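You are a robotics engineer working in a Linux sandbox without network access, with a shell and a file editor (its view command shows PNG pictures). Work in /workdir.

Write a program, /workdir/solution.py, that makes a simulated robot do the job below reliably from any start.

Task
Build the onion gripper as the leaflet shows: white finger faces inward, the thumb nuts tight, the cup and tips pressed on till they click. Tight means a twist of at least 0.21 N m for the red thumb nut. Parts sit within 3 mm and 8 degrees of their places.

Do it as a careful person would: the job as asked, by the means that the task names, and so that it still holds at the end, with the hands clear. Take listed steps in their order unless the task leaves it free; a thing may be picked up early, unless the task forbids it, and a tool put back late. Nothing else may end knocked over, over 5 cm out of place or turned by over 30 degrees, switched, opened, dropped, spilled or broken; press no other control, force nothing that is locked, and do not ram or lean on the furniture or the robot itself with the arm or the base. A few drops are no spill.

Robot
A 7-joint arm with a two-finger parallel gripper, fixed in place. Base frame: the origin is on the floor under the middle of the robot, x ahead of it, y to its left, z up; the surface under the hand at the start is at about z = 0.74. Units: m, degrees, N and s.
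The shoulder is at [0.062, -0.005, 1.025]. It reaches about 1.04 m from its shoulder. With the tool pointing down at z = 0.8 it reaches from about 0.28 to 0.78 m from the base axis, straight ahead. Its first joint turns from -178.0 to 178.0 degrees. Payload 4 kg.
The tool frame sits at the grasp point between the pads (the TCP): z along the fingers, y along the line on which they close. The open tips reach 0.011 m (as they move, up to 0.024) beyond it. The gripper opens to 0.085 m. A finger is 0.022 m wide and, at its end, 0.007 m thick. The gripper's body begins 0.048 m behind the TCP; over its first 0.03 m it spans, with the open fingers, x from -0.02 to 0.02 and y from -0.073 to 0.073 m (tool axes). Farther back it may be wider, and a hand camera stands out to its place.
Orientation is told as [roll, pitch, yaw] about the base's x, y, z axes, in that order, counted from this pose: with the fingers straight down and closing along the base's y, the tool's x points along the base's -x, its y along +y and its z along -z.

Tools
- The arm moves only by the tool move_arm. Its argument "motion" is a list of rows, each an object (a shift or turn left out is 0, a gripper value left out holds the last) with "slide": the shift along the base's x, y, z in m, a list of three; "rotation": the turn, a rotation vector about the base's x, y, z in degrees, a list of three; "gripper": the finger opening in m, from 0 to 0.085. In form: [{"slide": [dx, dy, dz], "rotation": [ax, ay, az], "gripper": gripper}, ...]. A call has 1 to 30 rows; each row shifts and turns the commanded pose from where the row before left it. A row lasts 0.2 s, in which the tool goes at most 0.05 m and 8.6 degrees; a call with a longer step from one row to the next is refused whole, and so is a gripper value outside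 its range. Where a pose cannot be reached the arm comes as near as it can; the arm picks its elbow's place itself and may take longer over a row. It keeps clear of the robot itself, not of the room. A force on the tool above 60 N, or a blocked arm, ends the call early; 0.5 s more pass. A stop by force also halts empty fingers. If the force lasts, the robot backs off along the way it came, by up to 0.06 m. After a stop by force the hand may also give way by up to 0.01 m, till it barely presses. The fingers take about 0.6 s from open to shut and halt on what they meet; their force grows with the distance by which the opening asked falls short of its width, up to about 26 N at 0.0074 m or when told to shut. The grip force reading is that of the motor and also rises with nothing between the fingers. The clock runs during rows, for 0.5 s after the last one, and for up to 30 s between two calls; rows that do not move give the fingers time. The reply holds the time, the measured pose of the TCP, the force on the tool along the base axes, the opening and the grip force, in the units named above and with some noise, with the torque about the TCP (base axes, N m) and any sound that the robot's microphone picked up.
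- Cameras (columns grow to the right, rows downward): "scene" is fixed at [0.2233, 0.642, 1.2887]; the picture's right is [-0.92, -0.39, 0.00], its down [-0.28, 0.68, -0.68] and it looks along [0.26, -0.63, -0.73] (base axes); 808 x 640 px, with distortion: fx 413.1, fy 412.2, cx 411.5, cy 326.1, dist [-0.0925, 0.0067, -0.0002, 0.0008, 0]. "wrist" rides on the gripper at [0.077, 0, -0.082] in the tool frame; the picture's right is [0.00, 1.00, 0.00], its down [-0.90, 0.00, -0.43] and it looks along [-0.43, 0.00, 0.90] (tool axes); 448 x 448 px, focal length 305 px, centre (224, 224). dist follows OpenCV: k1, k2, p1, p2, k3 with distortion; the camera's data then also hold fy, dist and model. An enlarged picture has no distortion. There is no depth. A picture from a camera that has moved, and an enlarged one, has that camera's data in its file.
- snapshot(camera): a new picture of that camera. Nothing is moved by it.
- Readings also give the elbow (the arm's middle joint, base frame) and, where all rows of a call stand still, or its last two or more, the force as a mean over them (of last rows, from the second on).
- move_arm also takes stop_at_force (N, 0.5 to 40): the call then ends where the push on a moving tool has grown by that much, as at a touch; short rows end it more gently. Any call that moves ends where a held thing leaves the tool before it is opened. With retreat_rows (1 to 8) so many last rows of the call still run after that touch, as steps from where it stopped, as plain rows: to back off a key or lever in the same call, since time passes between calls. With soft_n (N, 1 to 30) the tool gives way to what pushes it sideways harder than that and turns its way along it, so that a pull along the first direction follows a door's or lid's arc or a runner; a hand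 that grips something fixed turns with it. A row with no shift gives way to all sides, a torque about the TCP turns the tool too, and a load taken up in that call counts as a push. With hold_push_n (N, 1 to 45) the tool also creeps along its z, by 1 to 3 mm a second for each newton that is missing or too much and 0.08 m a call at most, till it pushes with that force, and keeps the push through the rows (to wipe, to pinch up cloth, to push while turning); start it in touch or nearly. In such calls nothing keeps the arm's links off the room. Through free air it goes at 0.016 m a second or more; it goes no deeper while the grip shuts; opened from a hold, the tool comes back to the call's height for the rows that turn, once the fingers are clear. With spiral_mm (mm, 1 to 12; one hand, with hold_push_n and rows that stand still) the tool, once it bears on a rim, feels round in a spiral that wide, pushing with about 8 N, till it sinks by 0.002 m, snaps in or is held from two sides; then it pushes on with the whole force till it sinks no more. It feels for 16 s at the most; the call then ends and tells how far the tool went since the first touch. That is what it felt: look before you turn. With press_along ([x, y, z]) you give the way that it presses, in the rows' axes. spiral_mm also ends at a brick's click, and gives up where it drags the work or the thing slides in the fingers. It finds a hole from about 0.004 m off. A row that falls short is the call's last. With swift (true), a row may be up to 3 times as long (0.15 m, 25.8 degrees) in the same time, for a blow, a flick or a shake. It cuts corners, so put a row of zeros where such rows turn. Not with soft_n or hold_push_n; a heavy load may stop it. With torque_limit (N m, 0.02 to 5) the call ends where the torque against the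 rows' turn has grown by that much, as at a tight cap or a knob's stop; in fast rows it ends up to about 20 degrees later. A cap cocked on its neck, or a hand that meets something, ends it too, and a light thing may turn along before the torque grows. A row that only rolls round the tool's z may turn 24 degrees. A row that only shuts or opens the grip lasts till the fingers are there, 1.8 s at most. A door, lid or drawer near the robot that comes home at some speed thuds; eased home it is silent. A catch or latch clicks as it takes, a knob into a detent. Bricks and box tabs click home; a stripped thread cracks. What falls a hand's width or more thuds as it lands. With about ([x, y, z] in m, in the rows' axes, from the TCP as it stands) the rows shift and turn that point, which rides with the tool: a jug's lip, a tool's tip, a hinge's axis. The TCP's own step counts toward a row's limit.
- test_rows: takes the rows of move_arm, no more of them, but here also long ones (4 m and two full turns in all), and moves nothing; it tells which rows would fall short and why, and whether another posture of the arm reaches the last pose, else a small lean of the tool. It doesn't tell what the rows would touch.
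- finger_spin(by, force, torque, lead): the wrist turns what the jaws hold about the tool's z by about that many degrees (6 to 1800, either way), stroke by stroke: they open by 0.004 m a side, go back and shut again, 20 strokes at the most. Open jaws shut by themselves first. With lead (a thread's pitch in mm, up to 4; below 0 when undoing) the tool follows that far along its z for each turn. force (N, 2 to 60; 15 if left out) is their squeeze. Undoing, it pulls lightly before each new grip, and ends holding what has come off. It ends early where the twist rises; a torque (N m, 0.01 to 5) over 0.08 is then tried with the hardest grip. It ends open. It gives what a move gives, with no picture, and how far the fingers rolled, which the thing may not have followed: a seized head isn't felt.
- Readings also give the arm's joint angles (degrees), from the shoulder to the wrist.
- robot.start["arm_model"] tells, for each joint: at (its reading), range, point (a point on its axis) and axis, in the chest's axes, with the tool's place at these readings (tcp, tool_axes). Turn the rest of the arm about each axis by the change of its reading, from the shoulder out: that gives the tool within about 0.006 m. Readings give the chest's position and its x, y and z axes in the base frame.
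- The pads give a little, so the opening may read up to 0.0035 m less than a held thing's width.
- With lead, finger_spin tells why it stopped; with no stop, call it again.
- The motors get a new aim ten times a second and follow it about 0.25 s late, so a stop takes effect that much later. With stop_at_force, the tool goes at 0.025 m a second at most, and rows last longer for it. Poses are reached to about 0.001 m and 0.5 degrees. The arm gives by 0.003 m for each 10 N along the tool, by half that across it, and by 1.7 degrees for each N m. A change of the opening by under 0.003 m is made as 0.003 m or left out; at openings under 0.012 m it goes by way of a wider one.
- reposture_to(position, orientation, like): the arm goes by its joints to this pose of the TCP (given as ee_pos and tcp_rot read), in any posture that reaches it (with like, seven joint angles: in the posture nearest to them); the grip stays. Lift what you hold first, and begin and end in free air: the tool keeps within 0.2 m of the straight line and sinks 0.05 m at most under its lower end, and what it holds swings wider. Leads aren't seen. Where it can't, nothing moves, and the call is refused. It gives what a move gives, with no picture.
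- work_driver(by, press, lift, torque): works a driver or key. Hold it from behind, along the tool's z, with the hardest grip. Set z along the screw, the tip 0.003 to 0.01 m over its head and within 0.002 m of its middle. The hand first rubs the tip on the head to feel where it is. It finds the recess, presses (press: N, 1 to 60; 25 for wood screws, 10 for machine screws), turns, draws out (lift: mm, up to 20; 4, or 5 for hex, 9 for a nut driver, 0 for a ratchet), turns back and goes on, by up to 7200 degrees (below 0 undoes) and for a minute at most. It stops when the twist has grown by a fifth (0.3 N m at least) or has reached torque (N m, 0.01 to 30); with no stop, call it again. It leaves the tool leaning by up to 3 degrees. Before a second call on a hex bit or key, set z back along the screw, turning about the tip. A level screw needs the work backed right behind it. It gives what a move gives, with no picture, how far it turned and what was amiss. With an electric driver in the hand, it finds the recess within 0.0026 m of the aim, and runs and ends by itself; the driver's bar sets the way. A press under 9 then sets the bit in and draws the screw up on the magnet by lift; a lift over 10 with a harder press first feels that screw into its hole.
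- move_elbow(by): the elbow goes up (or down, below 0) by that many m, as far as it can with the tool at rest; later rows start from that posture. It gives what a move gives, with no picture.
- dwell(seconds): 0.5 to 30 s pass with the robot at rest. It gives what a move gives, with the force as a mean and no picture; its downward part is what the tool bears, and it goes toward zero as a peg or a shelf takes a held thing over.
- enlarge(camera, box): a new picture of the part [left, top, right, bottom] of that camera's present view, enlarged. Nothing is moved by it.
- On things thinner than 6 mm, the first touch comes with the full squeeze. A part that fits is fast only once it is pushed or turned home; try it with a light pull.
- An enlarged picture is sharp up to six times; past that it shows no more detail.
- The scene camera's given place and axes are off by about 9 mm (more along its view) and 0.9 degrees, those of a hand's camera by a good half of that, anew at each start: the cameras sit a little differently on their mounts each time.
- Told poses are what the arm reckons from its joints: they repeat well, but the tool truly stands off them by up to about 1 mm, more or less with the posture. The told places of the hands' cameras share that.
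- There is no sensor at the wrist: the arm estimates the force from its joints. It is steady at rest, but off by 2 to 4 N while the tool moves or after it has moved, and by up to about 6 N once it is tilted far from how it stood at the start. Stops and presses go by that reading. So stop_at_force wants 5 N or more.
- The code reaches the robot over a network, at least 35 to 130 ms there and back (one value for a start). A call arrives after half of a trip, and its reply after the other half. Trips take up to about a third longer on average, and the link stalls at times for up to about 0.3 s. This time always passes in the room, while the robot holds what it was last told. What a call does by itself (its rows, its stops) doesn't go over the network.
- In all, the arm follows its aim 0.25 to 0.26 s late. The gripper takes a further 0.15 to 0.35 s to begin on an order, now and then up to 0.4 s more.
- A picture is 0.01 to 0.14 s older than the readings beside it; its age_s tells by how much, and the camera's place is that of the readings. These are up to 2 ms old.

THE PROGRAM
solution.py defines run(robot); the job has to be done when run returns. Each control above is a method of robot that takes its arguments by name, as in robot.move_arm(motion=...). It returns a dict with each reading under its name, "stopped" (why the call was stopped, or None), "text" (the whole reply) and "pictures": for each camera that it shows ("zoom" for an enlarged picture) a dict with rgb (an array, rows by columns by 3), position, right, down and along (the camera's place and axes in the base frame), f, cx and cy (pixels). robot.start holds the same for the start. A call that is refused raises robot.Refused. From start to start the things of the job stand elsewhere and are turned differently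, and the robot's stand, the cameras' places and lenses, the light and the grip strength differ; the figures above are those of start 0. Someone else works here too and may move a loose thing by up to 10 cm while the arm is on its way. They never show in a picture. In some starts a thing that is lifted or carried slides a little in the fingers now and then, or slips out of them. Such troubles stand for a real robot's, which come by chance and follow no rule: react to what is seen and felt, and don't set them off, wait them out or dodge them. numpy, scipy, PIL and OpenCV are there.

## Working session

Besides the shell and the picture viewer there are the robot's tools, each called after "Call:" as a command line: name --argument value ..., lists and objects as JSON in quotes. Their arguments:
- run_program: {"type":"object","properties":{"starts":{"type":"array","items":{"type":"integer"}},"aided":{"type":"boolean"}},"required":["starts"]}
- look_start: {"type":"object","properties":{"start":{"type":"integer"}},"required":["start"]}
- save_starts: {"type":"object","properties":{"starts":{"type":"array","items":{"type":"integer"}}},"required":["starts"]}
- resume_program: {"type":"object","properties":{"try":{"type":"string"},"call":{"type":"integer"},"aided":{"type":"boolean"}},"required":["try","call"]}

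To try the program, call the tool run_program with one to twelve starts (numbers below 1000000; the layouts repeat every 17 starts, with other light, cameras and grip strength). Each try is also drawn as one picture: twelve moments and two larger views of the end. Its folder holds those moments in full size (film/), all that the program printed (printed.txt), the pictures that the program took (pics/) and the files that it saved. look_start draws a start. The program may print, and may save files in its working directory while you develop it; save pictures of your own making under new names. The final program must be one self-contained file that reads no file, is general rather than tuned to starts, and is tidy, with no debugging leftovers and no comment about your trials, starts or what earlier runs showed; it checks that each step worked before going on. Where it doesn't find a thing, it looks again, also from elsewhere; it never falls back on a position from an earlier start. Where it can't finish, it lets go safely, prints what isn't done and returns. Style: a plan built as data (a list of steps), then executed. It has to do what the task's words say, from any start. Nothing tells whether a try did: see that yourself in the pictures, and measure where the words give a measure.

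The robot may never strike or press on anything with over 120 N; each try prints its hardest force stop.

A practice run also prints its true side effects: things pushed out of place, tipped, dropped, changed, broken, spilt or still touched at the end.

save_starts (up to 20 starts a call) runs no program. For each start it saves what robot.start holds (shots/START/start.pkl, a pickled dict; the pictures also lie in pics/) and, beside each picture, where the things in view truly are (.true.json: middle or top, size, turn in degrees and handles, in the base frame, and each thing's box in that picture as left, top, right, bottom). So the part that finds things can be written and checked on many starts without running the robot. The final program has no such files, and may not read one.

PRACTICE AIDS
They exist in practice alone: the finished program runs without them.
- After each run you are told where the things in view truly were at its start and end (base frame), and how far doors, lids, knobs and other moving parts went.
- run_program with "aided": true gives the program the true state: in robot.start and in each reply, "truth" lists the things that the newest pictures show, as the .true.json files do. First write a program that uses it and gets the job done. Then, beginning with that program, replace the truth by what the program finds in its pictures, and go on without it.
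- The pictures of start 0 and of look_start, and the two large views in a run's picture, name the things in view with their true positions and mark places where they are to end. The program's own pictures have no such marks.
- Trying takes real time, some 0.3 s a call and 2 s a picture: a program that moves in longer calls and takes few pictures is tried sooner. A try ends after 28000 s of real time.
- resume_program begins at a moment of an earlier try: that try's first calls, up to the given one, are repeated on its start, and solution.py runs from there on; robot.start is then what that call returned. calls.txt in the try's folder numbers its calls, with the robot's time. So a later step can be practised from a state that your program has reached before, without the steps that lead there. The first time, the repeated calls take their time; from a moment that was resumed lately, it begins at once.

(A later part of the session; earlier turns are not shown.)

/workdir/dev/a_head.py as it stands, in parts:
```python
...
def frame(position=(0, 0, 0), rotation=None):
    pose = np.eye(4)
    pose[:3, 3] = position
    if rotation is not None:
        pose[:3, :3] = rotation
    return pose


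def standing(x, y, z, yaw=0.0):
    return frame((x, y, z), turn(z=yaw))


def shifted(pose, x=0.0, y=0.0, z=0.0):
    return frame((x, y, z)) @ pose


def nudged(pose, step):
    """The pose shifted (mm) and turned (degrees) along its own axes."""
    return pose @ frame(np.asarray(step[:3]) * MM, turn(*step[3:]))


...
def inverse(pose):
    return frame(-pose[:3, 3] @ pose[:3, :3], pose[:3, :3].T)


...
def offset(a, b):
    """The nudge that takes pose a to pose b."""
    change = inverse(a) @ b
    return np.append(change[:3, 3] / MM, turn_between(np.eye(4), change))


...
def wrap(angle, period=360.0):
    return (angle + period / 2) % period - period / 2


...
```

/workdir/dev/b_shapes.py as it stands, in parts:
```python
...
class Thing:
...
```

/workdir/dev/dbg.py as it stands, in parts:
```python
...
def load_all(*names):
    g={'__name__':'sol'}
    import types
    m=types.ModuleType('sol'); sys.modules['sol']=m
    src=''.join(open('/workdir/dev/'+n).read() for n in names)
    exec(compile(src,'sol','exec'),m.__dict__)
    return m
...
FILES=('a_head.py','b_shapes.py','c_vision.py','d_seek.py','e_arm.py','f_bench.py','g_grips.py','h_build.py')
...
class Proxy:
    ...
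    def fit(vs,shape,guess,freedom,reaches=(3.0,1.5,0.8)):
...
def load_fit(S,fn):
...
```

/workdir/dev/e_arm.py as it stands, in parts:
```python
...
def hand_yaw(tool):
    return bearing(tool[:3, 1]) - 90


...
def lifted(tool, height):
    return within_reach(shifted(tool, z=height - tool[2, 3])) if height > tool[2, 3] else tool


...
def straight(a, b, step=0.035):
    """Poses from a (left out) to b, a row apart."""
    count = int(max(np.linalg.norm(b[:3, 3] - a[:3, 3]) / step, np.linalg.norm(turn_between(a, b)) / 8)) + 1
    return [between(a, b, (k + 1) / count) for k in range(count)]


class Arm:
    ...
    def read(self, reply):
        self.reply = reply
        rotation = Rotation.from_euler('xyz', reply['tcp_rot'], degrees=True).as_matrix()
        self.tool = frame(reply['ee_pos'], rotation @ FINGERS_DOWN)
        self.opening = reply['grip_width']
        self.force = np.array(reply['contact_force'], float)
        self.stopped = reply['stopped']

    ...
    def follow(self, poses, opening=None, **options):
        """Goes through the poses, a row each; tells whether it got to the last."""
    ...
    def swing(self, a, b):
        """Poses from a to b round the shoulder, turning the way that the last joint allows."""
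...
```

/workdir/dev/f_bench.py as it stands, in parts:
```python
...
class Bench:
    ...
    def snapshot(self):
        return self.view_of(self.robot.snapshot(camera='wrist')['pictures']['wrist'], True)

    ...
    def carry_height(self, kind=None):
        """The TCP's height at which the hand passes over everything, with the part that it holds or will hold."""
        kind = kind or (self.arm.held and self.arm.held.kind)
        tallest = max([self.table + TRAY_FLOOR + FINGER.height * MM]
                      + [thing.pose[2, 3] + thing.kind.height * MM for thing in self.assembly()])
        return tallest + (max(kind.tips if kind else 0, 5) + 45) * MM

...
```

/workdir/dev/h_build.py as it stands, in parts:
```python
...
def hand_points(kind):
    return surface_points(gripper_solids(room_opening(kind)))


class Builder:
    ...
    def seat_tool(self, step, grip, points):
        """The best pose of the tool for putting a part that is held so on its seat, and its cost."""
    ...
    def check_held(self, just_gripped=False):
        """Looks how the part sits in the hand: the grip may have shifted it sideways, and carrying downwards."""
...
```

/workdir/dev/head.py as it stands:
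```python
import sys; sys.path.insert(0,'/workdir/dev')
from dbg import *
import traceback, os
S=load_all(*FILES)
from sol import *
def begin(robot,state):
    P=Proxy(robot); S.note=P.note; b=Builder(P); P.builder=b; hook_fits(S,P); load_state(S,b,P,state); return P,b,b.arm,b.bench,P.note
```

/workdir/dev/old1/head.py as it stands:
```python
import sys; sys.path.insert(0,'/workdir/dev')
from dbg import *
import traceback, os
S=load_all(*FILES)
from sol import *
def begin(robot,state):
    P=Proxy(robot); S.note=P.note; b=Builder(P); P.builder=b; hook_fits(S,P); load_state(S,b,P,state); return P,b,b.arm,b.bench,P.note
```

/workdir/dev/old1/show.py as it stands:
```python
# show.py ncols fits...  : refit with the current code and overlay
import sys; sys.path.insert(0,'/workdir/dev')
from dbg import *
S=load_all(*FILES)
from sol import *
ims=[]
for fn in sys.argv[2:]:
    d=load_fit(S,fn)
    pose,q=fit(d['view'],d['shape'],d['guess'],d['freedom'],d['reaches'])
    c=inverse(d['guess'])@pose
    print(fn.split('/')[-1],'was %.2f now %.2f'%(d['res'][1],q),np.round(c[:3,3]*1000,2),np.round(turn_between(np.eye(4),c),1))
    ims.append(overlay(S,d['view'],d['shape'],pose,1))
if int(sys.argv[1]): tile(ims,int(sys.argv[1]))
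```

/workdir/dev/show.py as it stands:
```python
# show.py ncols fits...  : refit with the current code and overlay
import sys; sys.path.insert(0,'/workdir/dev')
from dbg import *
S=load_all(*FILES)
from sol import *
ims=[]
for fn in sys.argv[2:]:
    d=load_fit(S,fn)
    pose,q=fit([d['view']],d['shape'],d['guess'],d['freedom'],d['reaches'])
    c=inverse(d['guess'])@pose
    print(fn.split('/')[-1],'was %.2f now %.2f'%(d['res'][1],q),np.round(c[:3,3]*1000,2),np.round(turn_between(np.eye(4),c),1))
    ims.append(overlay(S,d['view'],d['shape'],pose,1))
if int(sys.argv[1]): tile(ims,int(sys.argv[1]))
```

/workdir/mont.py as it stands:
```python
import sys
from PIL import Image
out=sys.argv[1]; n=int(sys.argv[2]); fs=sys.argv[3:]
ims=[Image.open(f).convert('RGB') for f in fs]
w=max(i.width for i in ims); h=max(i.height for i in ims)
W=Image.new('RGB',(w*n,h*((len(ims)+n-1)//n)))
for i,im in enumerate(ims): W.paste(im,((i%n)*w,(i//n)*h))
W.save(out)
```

```bash
cd /workdir; cat > solution.py <<'E'
exec(open('/workdir/dev/head.py').read())
def run(robot):
    P,b,arm,bench,note=begin(robot,'/workdir/runs/025_start3/setback287.pkl')
    arm.aim=arm.tool.copy()
    src=b.source
    pose=inverse(shifted(arm.tool,z=-0.015))@src
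    tw=hand_yaw(inverse(pose))
    arm.held=Thing(PLATE,pose@standing(0,0,0,wrap(tw,90)))
    step=PLAN[10]; h=bench.carry_height(PLATE)
    tool,cost=b.seat_tool(step,inverse(arm.held.pose),hand_points(PLATE))
    goal=lifted(tool@frame((0,-0.12,0)),h)
    a=lifted(arm.aim,h)
    poses=straight(arm.aim,a,0.025)+arm.swing(a,goal)
    print(len(poses),np.round(goal[:3,3],3),h)
    try:
        for k in range(0,len(poses),3):
            arm.follow(poses[k:k+3])
            print(k,arm.reply['clock'],np.round(arm.tool[:3,3],3),arm.opening,arm.force,arm.reply['moment'],arm.stopped)
            b.check_held()
    except Setback as e:
        print(e,arm.reply['text'][:600])
    P.snapshot(camera='scene')
E
```

```text
(no output)
```

Call:
resume_program --try "025_start3" --call 286

```text
start 3: the program ran to its end; ended at 358 s after 10 calls; force stops 0; side effects: grip plate is still touched; picture: runs/026_start3/film.png
truly, at the start (base frame, m): gripper palm middle [0.568, 0.239, 0.774], turned 148.0 degrees; bellows finger middle [0.385, 0.573, 0.791], turned 52.0 degrees; bellows finger middle [0.467, 0.519, 0.791], turned -134.0 degrees; bellows finger middle [0.488, 0.474, 0.791], turned -46.0 degrees; bellows finger middle [0.532, 0.43, 0.791], turned -46.0 degrees; spacer sleeve middle [0.693, 0.111, 0.751], turned -45.0 degrees; spacer sleeve middle [0.737, 0.067, 0.751], turned -45.0 degrees; spacer sleeve middle [0.792, 0.029, 0.751], turned 38.0 degrees; spacer sleeve middle [0.824, -0.021, 0.751], turned -45.0 degrees; suction stem middle [0.447, 0.613, 0.771], turned -22.0 degrees; clamp plate middle [0.846, 0.133, 0.761], turned -45.0 degrees; red thumb nut middle [0.652, 0.07, 0.752], turned -45.0 degrees; finger tip middle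 [0.302, 0.466, 0.756], turned -46.0 degrees; red thumb nut middle [0.696, 0.026, 0.752], turned -45.0 degrees; finger tip middle [0.373, 0.419, 0.756], turned 78.0 degrees; red thumb nut middle [0.74, -0.018, 0.752], turned -45.0 degrees
truly, at the end (base frame, m): gripper palm middle [0.568, 0.239, 0.774], turned 148.0 degrees; bellows finger middle [0.527, 0.273, 0.814], turned 58.0 degrees; bellows finger middle [0.542, 0.197, 0.811], turned 148.0 degrees; bellows finger middle [0.611, 0.212, 0.811], turned -122.0 degrees; bellows finger middle [0.594, 0.28, 0.811], turned -32.0 degrees; spacer sleeve middle [0.647, 0.258, 0.783], turned -39.0 degrees; spacer sleeve middle [0.55, 0.32, 0.783], turned 13.0 degrees; spacer sleeve middle [0.489, 0.221, 0.783], turned 51.0 degrees; spacer sleeve middle [0.587, 0.159, 0.783], turned -32.0 degrees; suction stem middle [0.568, 0.239, 0.795], turned -54.0 degrees; clamp plate middle [0.556, 0.314, 0.822], turned 44.0 degrees; red thumb nut middle [0.652, 0.07, 0.752], turned -45.0 degrees; finger tip middle [0.3, 0.466, 0.756], turned -46.0 degrees; finger tip middle [0.372, 0.42, 0.756], turned 79.0 degrees; finger tip middle [0.387, 0.378, 0.756], turned -46.0 degrees; finger tip middle [0.43, 0.334, 0.756], turned -45.0 degrees
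18 [0.505 0.28  0.908] 0.9083636479149833
0 350.4 [0.769 0.063 0.859] 0.0632 [ 0.1  0.3 -2.1] [-0.06, 0.26, -0.01] None
3 352.6 [0.747 0.086 0.908] 0.0632 [ 1.6  0.5 -0.4] [-0.27, 0.22, -0.11] None
6 354.0 [0.693 0.152 0.908] 0.0632 [ 0.4 -1.7 -0.8] [-0.14, 0.0, 0.01] None
9 355.4 [0.635 0.206 0.909] 0.0632 [0.9 0.7 0.2] [-0.35, -0.03, -0.06] None
the plate slipped out of the hand clock: 357.5
ee_pos: [0.5728, 0.2534, 0.9157]
tcp_rot: [-3.0, 2.7, -146.5]
contact_force: [0.4, 1.0, 8.0]
moment: [0.17, 0.09, -0.17]
grip_width: 0.0163
finger_force: 23.4
joint angles: [11.0, 42.8, -25.9, 72.3, 15.4, 66.1, -2.6]
elbow: [0.3401, 0.0481, 1.3349]
joints allow a turn about the tool's z of: [220.0, -200.0]
chest position: [-0.0, -0.0001, 1.0249]
chest axes: [[1.0, 0.0, 0.0001], [0.0, 1.0, 0.0], [-0.0001, 0.0, 1.0]]
stopped in row 3: the held thing left the tool; the commanded pose is now the measured one
```

```bash
cd /workdir; cat runs/026_start3/notes.txt | cut -c1-200; ls runs/026_start3/pics runs/026_start3/film | tail -30 | tr '\n' ' '; cd runs/026_start3; python3 ../../mont.py /workdir/pics/a.png 3 $(ls pics/*zoom.png | tail -2) $(ls pics/*scene.png | tail -1) $(ls film/* | tail -3)
```

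```text
[289 350s] held plate [ 0.56 -0.74 -4.63  0.15  0.33 -0.33] 0.98 0.0632
[291 353s] held plate [ 0.02  0.01 -0.05 -0.02  0.04 -0.01] 0.96 0.0632
[293 354s] held plate [ 0.01  0.02 -0.01  0.03 -0.06 -0.05] 0.91 0.0632
[295 355s] held plate [-0.01  0.02  0.09 -0.09  0.    0.09] 0.93 0.0632
runs/026_start3/film: 00_0s.png 01_19s.png 02_43s.png 03_59s.png 04_82s.png 05_118s.png 06_150s.png 07_176s.png 08_221s.png 09_262s.png 10_331s.png 11_358s.png  runs/026_start3/pics: 325_zoom.json 325_zoom.png 327_zoom.json 327_zoom.png 329_zoom.json 329_zoom.png 331_zoom.json 331_zoom.png 333_scene.json 333_scene.png 
```

View /workdir/pics/a.png

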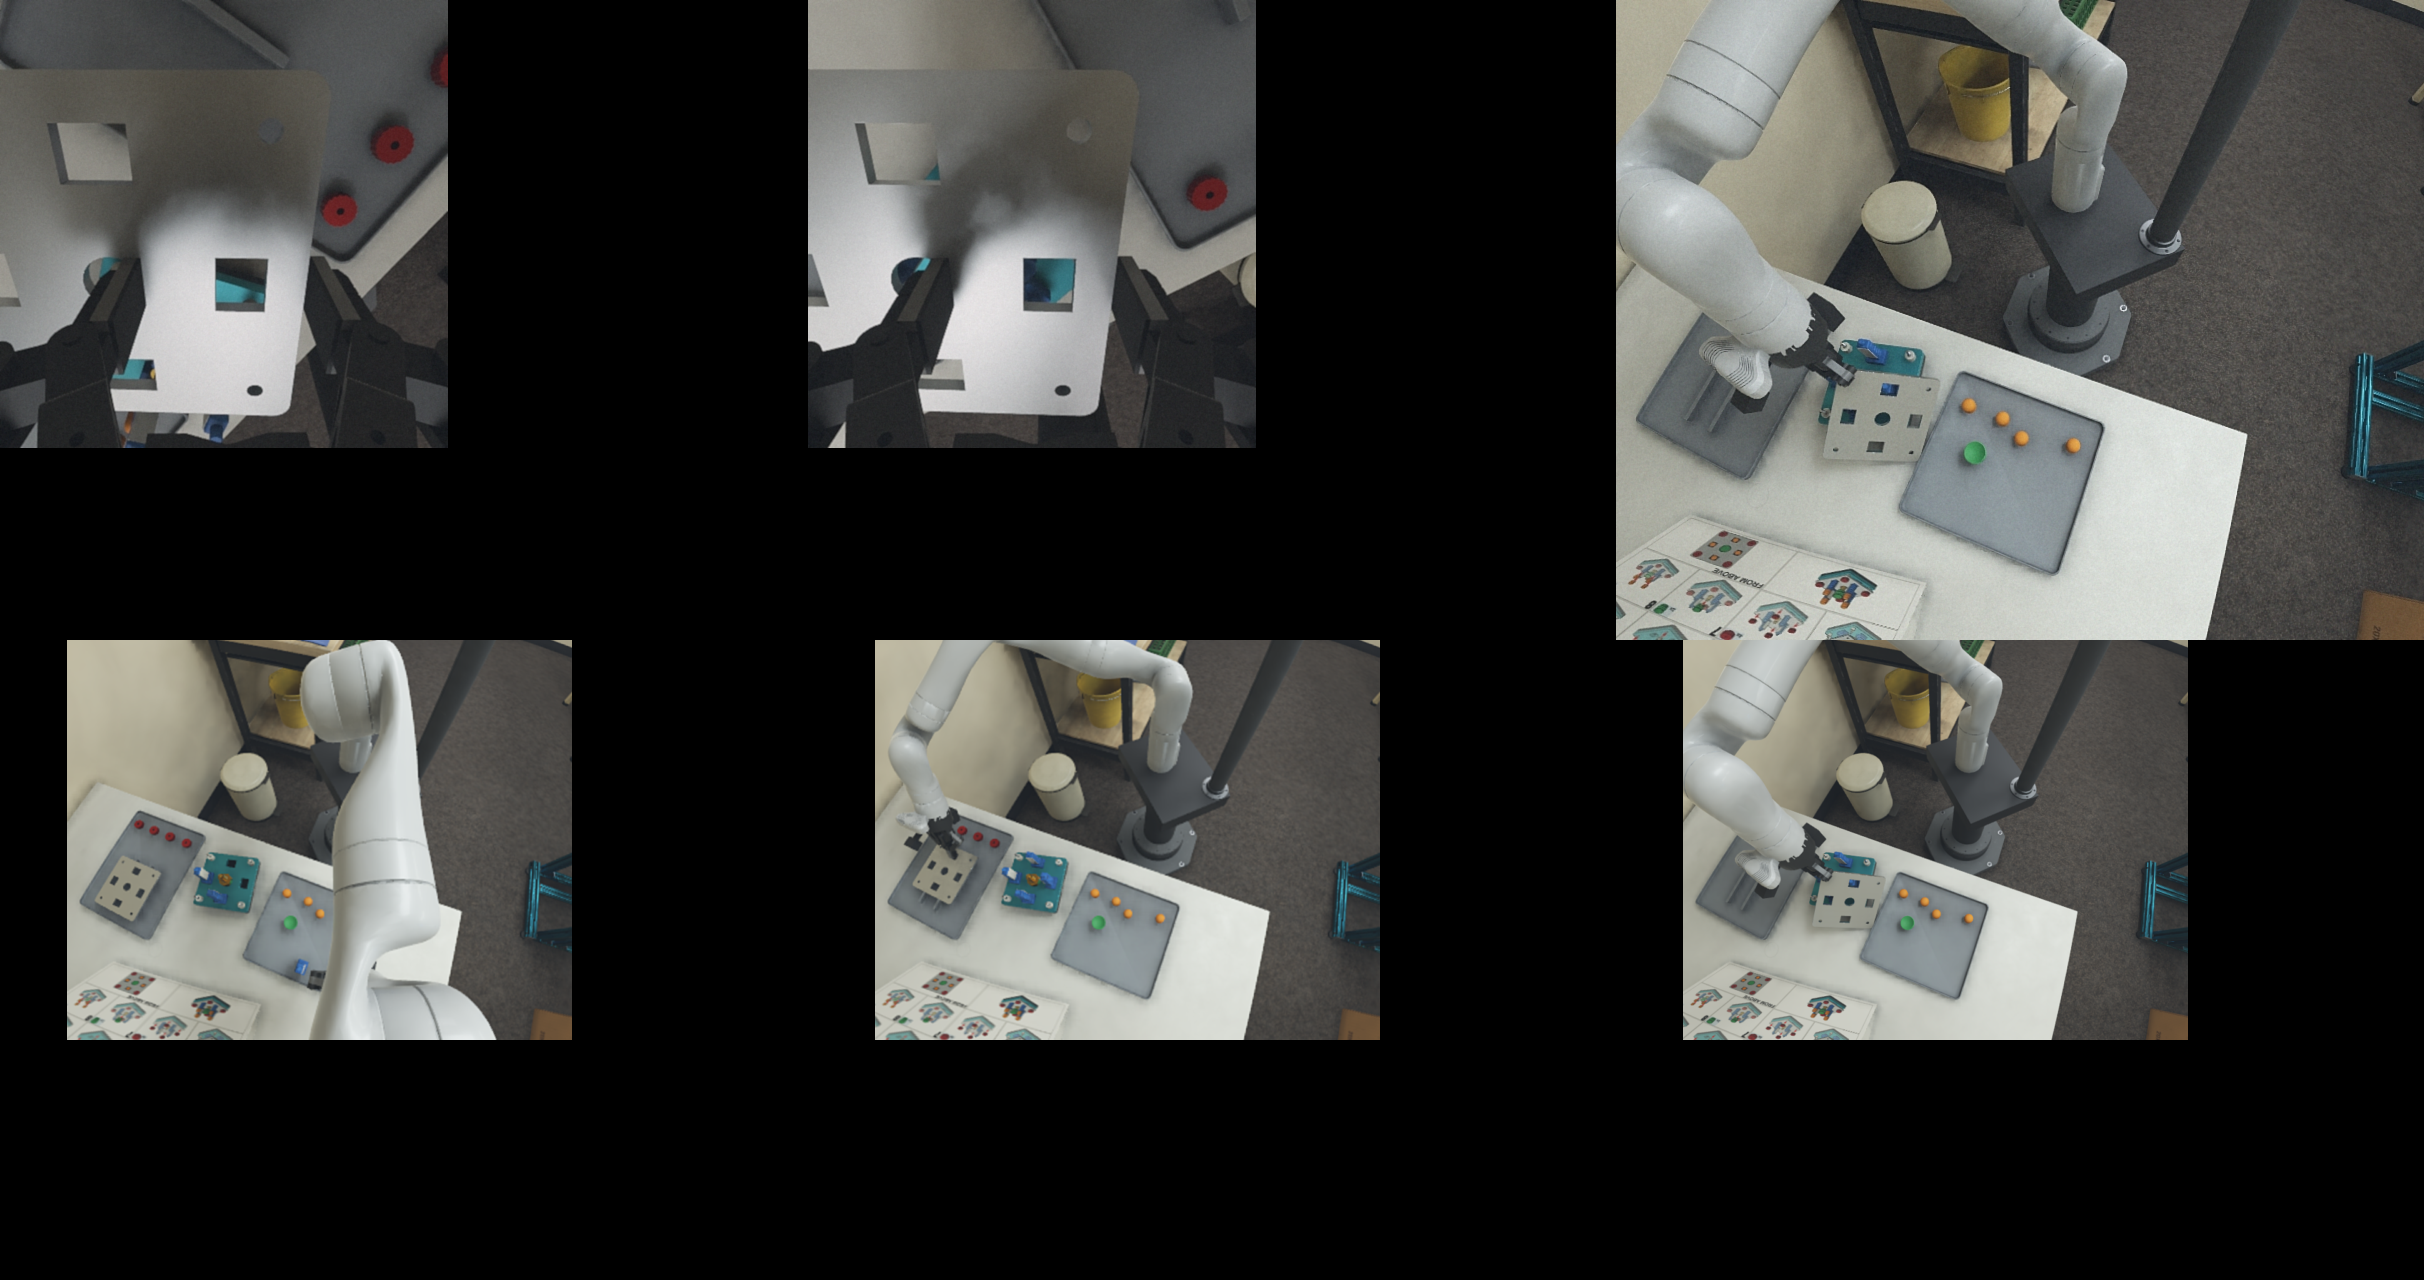

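```bash
cd /workdir; ls runs/025_start0/fits | grep -E "^02(65|71)"; python3 dev/show.py 3 runs/025_start0/fits/0265* runs/025_start0/fits/0271*
```

```text
0265_076_check_held_FINGER.pkl
0271_078_check_held_FINGER.pkl
0271_079_check_held_FINGER.pkl
0265_076_check_held_FINGER.pkl was 0.93 now 0.93 [-0.12 -0.3   0.  ] [ 0.   0.  -0.1]
0271_078_check_held_FINGER.pkl was 0.10 now 0.10 [-0.02 -0.03  1.87] [ 0.2 -0.   0.2]
0271_079_check_held_FINGER.pkl was 0.58 now 0.58 [  0.03   2.23 -12.52] [13.2  0.6 -0.1]
```

View /workdir/pics/a.png

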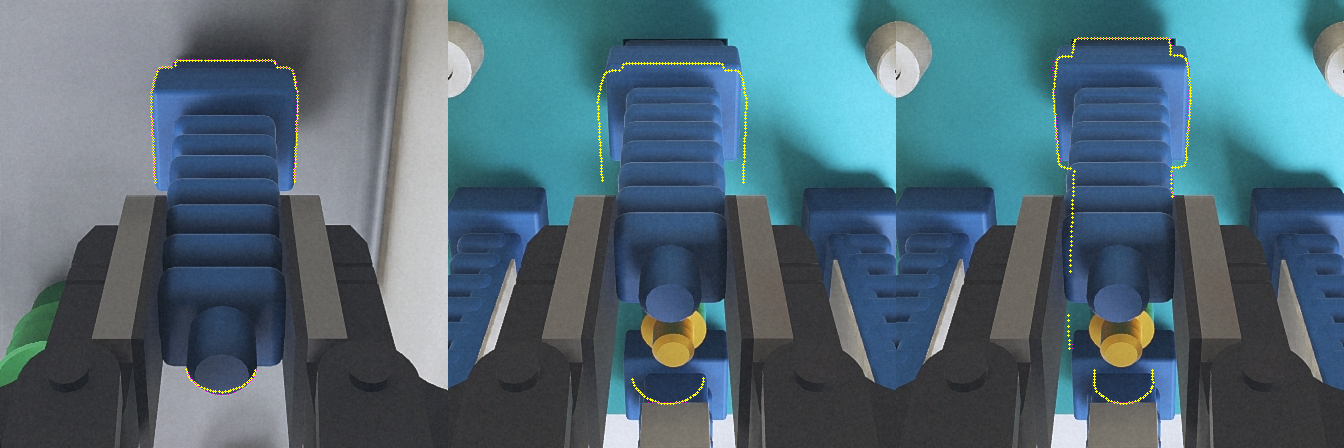

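```bash
cd /workdir/dev; cat > /tmp/t.py <<'E'
import sys,glob; sys.path.insert(0,'/workdir/dev')
from dbg import *
S=load_all(*FILES)
from sol import *
for fn in glob.glob('../runs/025_start3/fits/0285*')+sorted(glob.glob('../runs/026_start3/fits/*')):
    d=load_fit(S,fn); print(fn[-30:],np.round((inverse(d['view'].tool)@d['res'][0])[:3,3]*1000,1),np.round(d['view'].tool[:3,3],4),np.round(d['res'][0][:3,3],4))
d=load_fit(S,glob.glob('../runs/025_start0/fits/0271_078*')[0])
for dz in (0,4,8,12,16,20):
    p,q=fit([d['view']],d['shape'],nudged(d['guess'],[0,0,-dz,0,0,0]),d['freedom'],(3,1.5,.8)); print(dz,np.round(offset(d['guess'],p),1),round(q,2))
E
python3 /tmp/t.py; cd ..; grep -h "held " runs/02[125]*/notes.txt | awk '{s=$0; gsub(/[][]/," ",s); split(s,w," "); if (w[7]<-1.5 || w[7]>1.5) print}' | cut -c1-120
```

```text
/0285_084_check_held_PLATE.pkl [ -0.3 -43.4  19.4] [0.7815 0.0652 0.7768] [0.8133 0.0959 0.7593]
/0289_001_check_held_PLATE.pkl [ -0.3 -43.4  19.3] [0.7695 0.0636 0.8592] [0.8011 0.0942 0.8415]
/0291_002_check_held_PLATE.pkl [ -0.3 -43.4  19.3] [0.747  0.0862 0.9077] [0.7742 0.121  0.8902]
/0293_003_check_held_PLATE.pkl [ -0.3 -43.4  19.3] [0.6941 0.152  0.9088] [0.705  0.1948 0.8913]
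/0295_004_check_held_PLATE.pkl [ -0.3 -43.4  19.2] [0.6352 0.2064 0.9086] [0.6277 0.2497 0.8908]
0 [-0.  -0.   1.8  0.1  0.   0.2] 0.1
4 [  0.1   0.3 -14.5   0.2   0.    0.4] 0.9
8 [  0.1   0.3 -14.7   0.2  -0.    0.3] 0.91
12 [  0.1   0.3 -14.8   0.3  -0.    0.3] 0.91
16 [  0.1   0.2 -14.9   0.3  -0.    0.3] 0.92
20 [  0.1   0.2 -15.1   0.4   0.    0.3] 0.91
[302 328s] held plate [-0.04 -0.33 -3.87  0.03  0.97 -0.33] 0.99 0.0631
[150 200s] held sleeve [-0.02 -0.58  3.36  0.   -0.93 -0.  ] 0.83 0.0148
[294 413s] held plate [-0.35  0.18 -2.24 -0.05  3.64 -0.08] 0.97 0.0627
[39 50s] held stem [-0.32 -0.19 -1.76 -0.   -0.19 -0.  ] 0.97 0.0156
[166 194s] held sleeve [-0.16 -0.05  2.35  0.   -1.1  -0.  ] 0.79 0.0147
[215 278s] held finger [-0.18  0.17 -3.31  0.63 -0.    0.1 ] 0.91 0.0205
[211 253s] held finger [ 0.55  0.04 -3.48  0.    0.04 -0.44] 0.71 0.0161
[245 277s] felt [ 1.06 -1.75  0.05] [ 1.6 -0.9 -1.3] stopped in row 3: it sank and bears again, or is held from two side
[267 301s] held finger [-0.3   0.12 -1.76 -0.   -0.65 -0.22] 0.87 0.0161
[198 287s] held finger [ 0.16 -0.09 -2.17  0.36 -0.   -0.07] 0.8 0.0204
[271 370s] held finger [-0.02 -0.03  1.87  0.15  0.    0.24] 0.1 0.0196
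[167 191s] held finger [ 0.12 -0.   -4.61  0.47 -0.    0.12] 0.86 0.02
[193 221s] held finger [-0.05 -0.05 -6.98 -0.    0.08 -0.09] 0.82 0.0161
[241 275s] held finger [ 0.15  0.01 -3.66  0.    0.48  0.24] 0.87 0.0161
[262 292s] held finger [ 0.3  -0.05 -1.75 -0.    0.64 -0.2 ] 0.89 0.0161
[532 748s] held nut [ 0.04 -0.12  3.11 -0.   -0.21  0.  ] 0.72 0.0258
[172 218s] held finger [-0.06 -0.23 -4.1   0.    0.61 -0.18] 0.88 0.016
```

```bash
cd /workdir; for p in "150 200s] held sleeve" "166 194s] held sleeve" "532 748s] held nut" "294 413s] held plate" "302 328s] held plate"; do grep -F -B3 -A5 "[$p" runs/02[125]*/notes.txt | cut -c1-170 | sed 's/notes.txt//;s/runs.//'; echo; done
```

```text
021_start2/-[143 193s] gripped sleeve 0.0148 40.9 lean 12.2
021_start2/-[144 193s] held sleeve [2.24 0.06 0.   0.   0.   0.  ] 0.53 0.0148
021_start2/-[147 198s] palm [-0.34  0.69 -0.1 ] -0.01 0.99
021_start2/:[150 200s] held sleeve [-0.02 -0.58  3.36  0.   -0.93 -0.  ] 0.83 0.0148
021_start2/-[151 200s] palm [ 0.02 -0.49  0.09] 0.03 0.99
021_start2/-[156 205s] settled [ 0.38  0.05 35.39] [-0.14 -0.15 -0.18]
021_start2/-[157 207s] down [ 0.88  0.15 20.72] [1.9 1.6 0.2] True
021_start2/-[158 226s] felt [1.05 0.31 2.22] [ 1.5 -1.6  6.8] None
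021_start2/-[161 228s] confirm sleeve [-0.23 -0.1   1.95] -0.0 0.84

022_start11/-[159 186s] gripped sleeve 0.0152 26.6 lean 20.2
022_start11/-[160 186s] held sleeve [ 0.93 -0.55  0.   -0.   -0.   -0.  ] 0.82 0.0152
022_start11/-[163 191s] palm [ 0.24 -0.09  0.32] -0.05 0.95
022_start11/:[166 194s] held sleeve [-0.16 -0.05  2.35  0.   -1.1  -0.  ] 0.79 0.0147
022_start11/-[167 194s] palm [-0.16  0.08  0.38] -0.01 0.89
022_start11/-[168 195s] settled [-0.08  0.   34.92] [0.26 0.12 0.06]
022_start11/-[169 198s] down [ 0.41  0.61 22.32] [-1.5 -1.8 -0.2] True
022_start11/-[170 216s] felt [0.15 0.96 2.09] [-1.1 -5.2  7. ] None
022_start11/-[173 218s] confirm sleeve [-0.22 -0.88  3.18] 0.0 0.84

025_start2/-[525 742s] gripped nut 0.0258 41.1 lean 0.2
025_start2/-[526 742s] held nut [-0.25 -0.18  0.    0.    0.   -0.  ] 0.85 0.0258
025_start2/-[529 746s] palm [0.15 0.65 0.57] -0.21 0.96
025_start2/:[532 748s] held nut [ 0.04 -0.12  3.11 -0.   -0.21  0.  ] 0.72 0.0258
025_start2/-[533 748s] pin [-0.09 -0.87  0.  ] 1.0
025_start2/-[534 750s] settled [-0.13  0.04  9.05] [-0.12 -0.06 -0.19]
025_start2/-[535 752s] down [-0.11 -0.45 -0.03] [-2.4 -0.5  3.9] False
025_start2/-[538 755s] confirm nut [-0.12 -0.12  0.54] 0.0 0.84
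025_start2/-[538 755s] STATE state17.pkl call 538

021_start2/-[287 405s] gripped plate 0.0631 40.4 lean 9.0
021_start2/-[288 405s] held plate [ 0.61 -0.74 -0.38 -0.02  0.06 -0.01] 0.99 0.0631
021_start2/-[291 410s] palm [-0.24  0.22  0.14] -0.03 0.98
021_start2/:[294 413s] held plate [-0.35  0.18 -2.24 -0.05  3.64 -0.08] 0.97 0.0627
021_start2/-[298 416s] settled [-6.000e-02 -2.700e-01  7.177e+01] [-0.09 -0.06  0.07]
021_start2/-[299 419s] lowered 50.1 [-1.8 -1.2 -3.5] None
021_start2/-[300 419s] held plate [-0.01  0.04 -0.    0.03  0.07  0.01] 0.95 0.0627
021_start2/-[301 420s] lowered 43.5 [-2.2 -0.7 -3.2] None
021_start2/-[302 420s] held plate [ 0.02  0.01 -0.07  0.02 -0.06 -0.03] 0.9 0.0627

021_start1/-[295 320s] gripped plate 0.0631 37.8 lean 0.2
021_start1/-[296 320s] held plate [-0.58 -0.23 -0.16 -0.03 -0.07  0.26] 1.0 0.0631
021_start1/-[299 325s] palm [-0.31 -0.08  0.09] -0.29 0.91
021_start1/:[302 328s] held plate [-0.04 -0.33 -3.87  0.03  0.97 -0.33] 0.99 0.0631
021_start1/-[304 329s] settled [1.000e-02 1.200e-01 7.171e+01] [-0.03  0.1   0.08]
021_start1/-[305 332s] lowered 50.0 [ 1.1  2.4 -2.1] None
021_start1/-[306 332s] held plate [ 0.01  0.02 -0.01 -0.01 -0.02 -0.03] 0.95 0.0631
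021_start1/-[307 334s] lowered 43.9 [ 0.6 -0.8 -2.1] None
021_start1/-[308 334s] held plate [-0.02  0.01 -0.1   0.11 -0.03 -0.04] 0.86 0.0631
```

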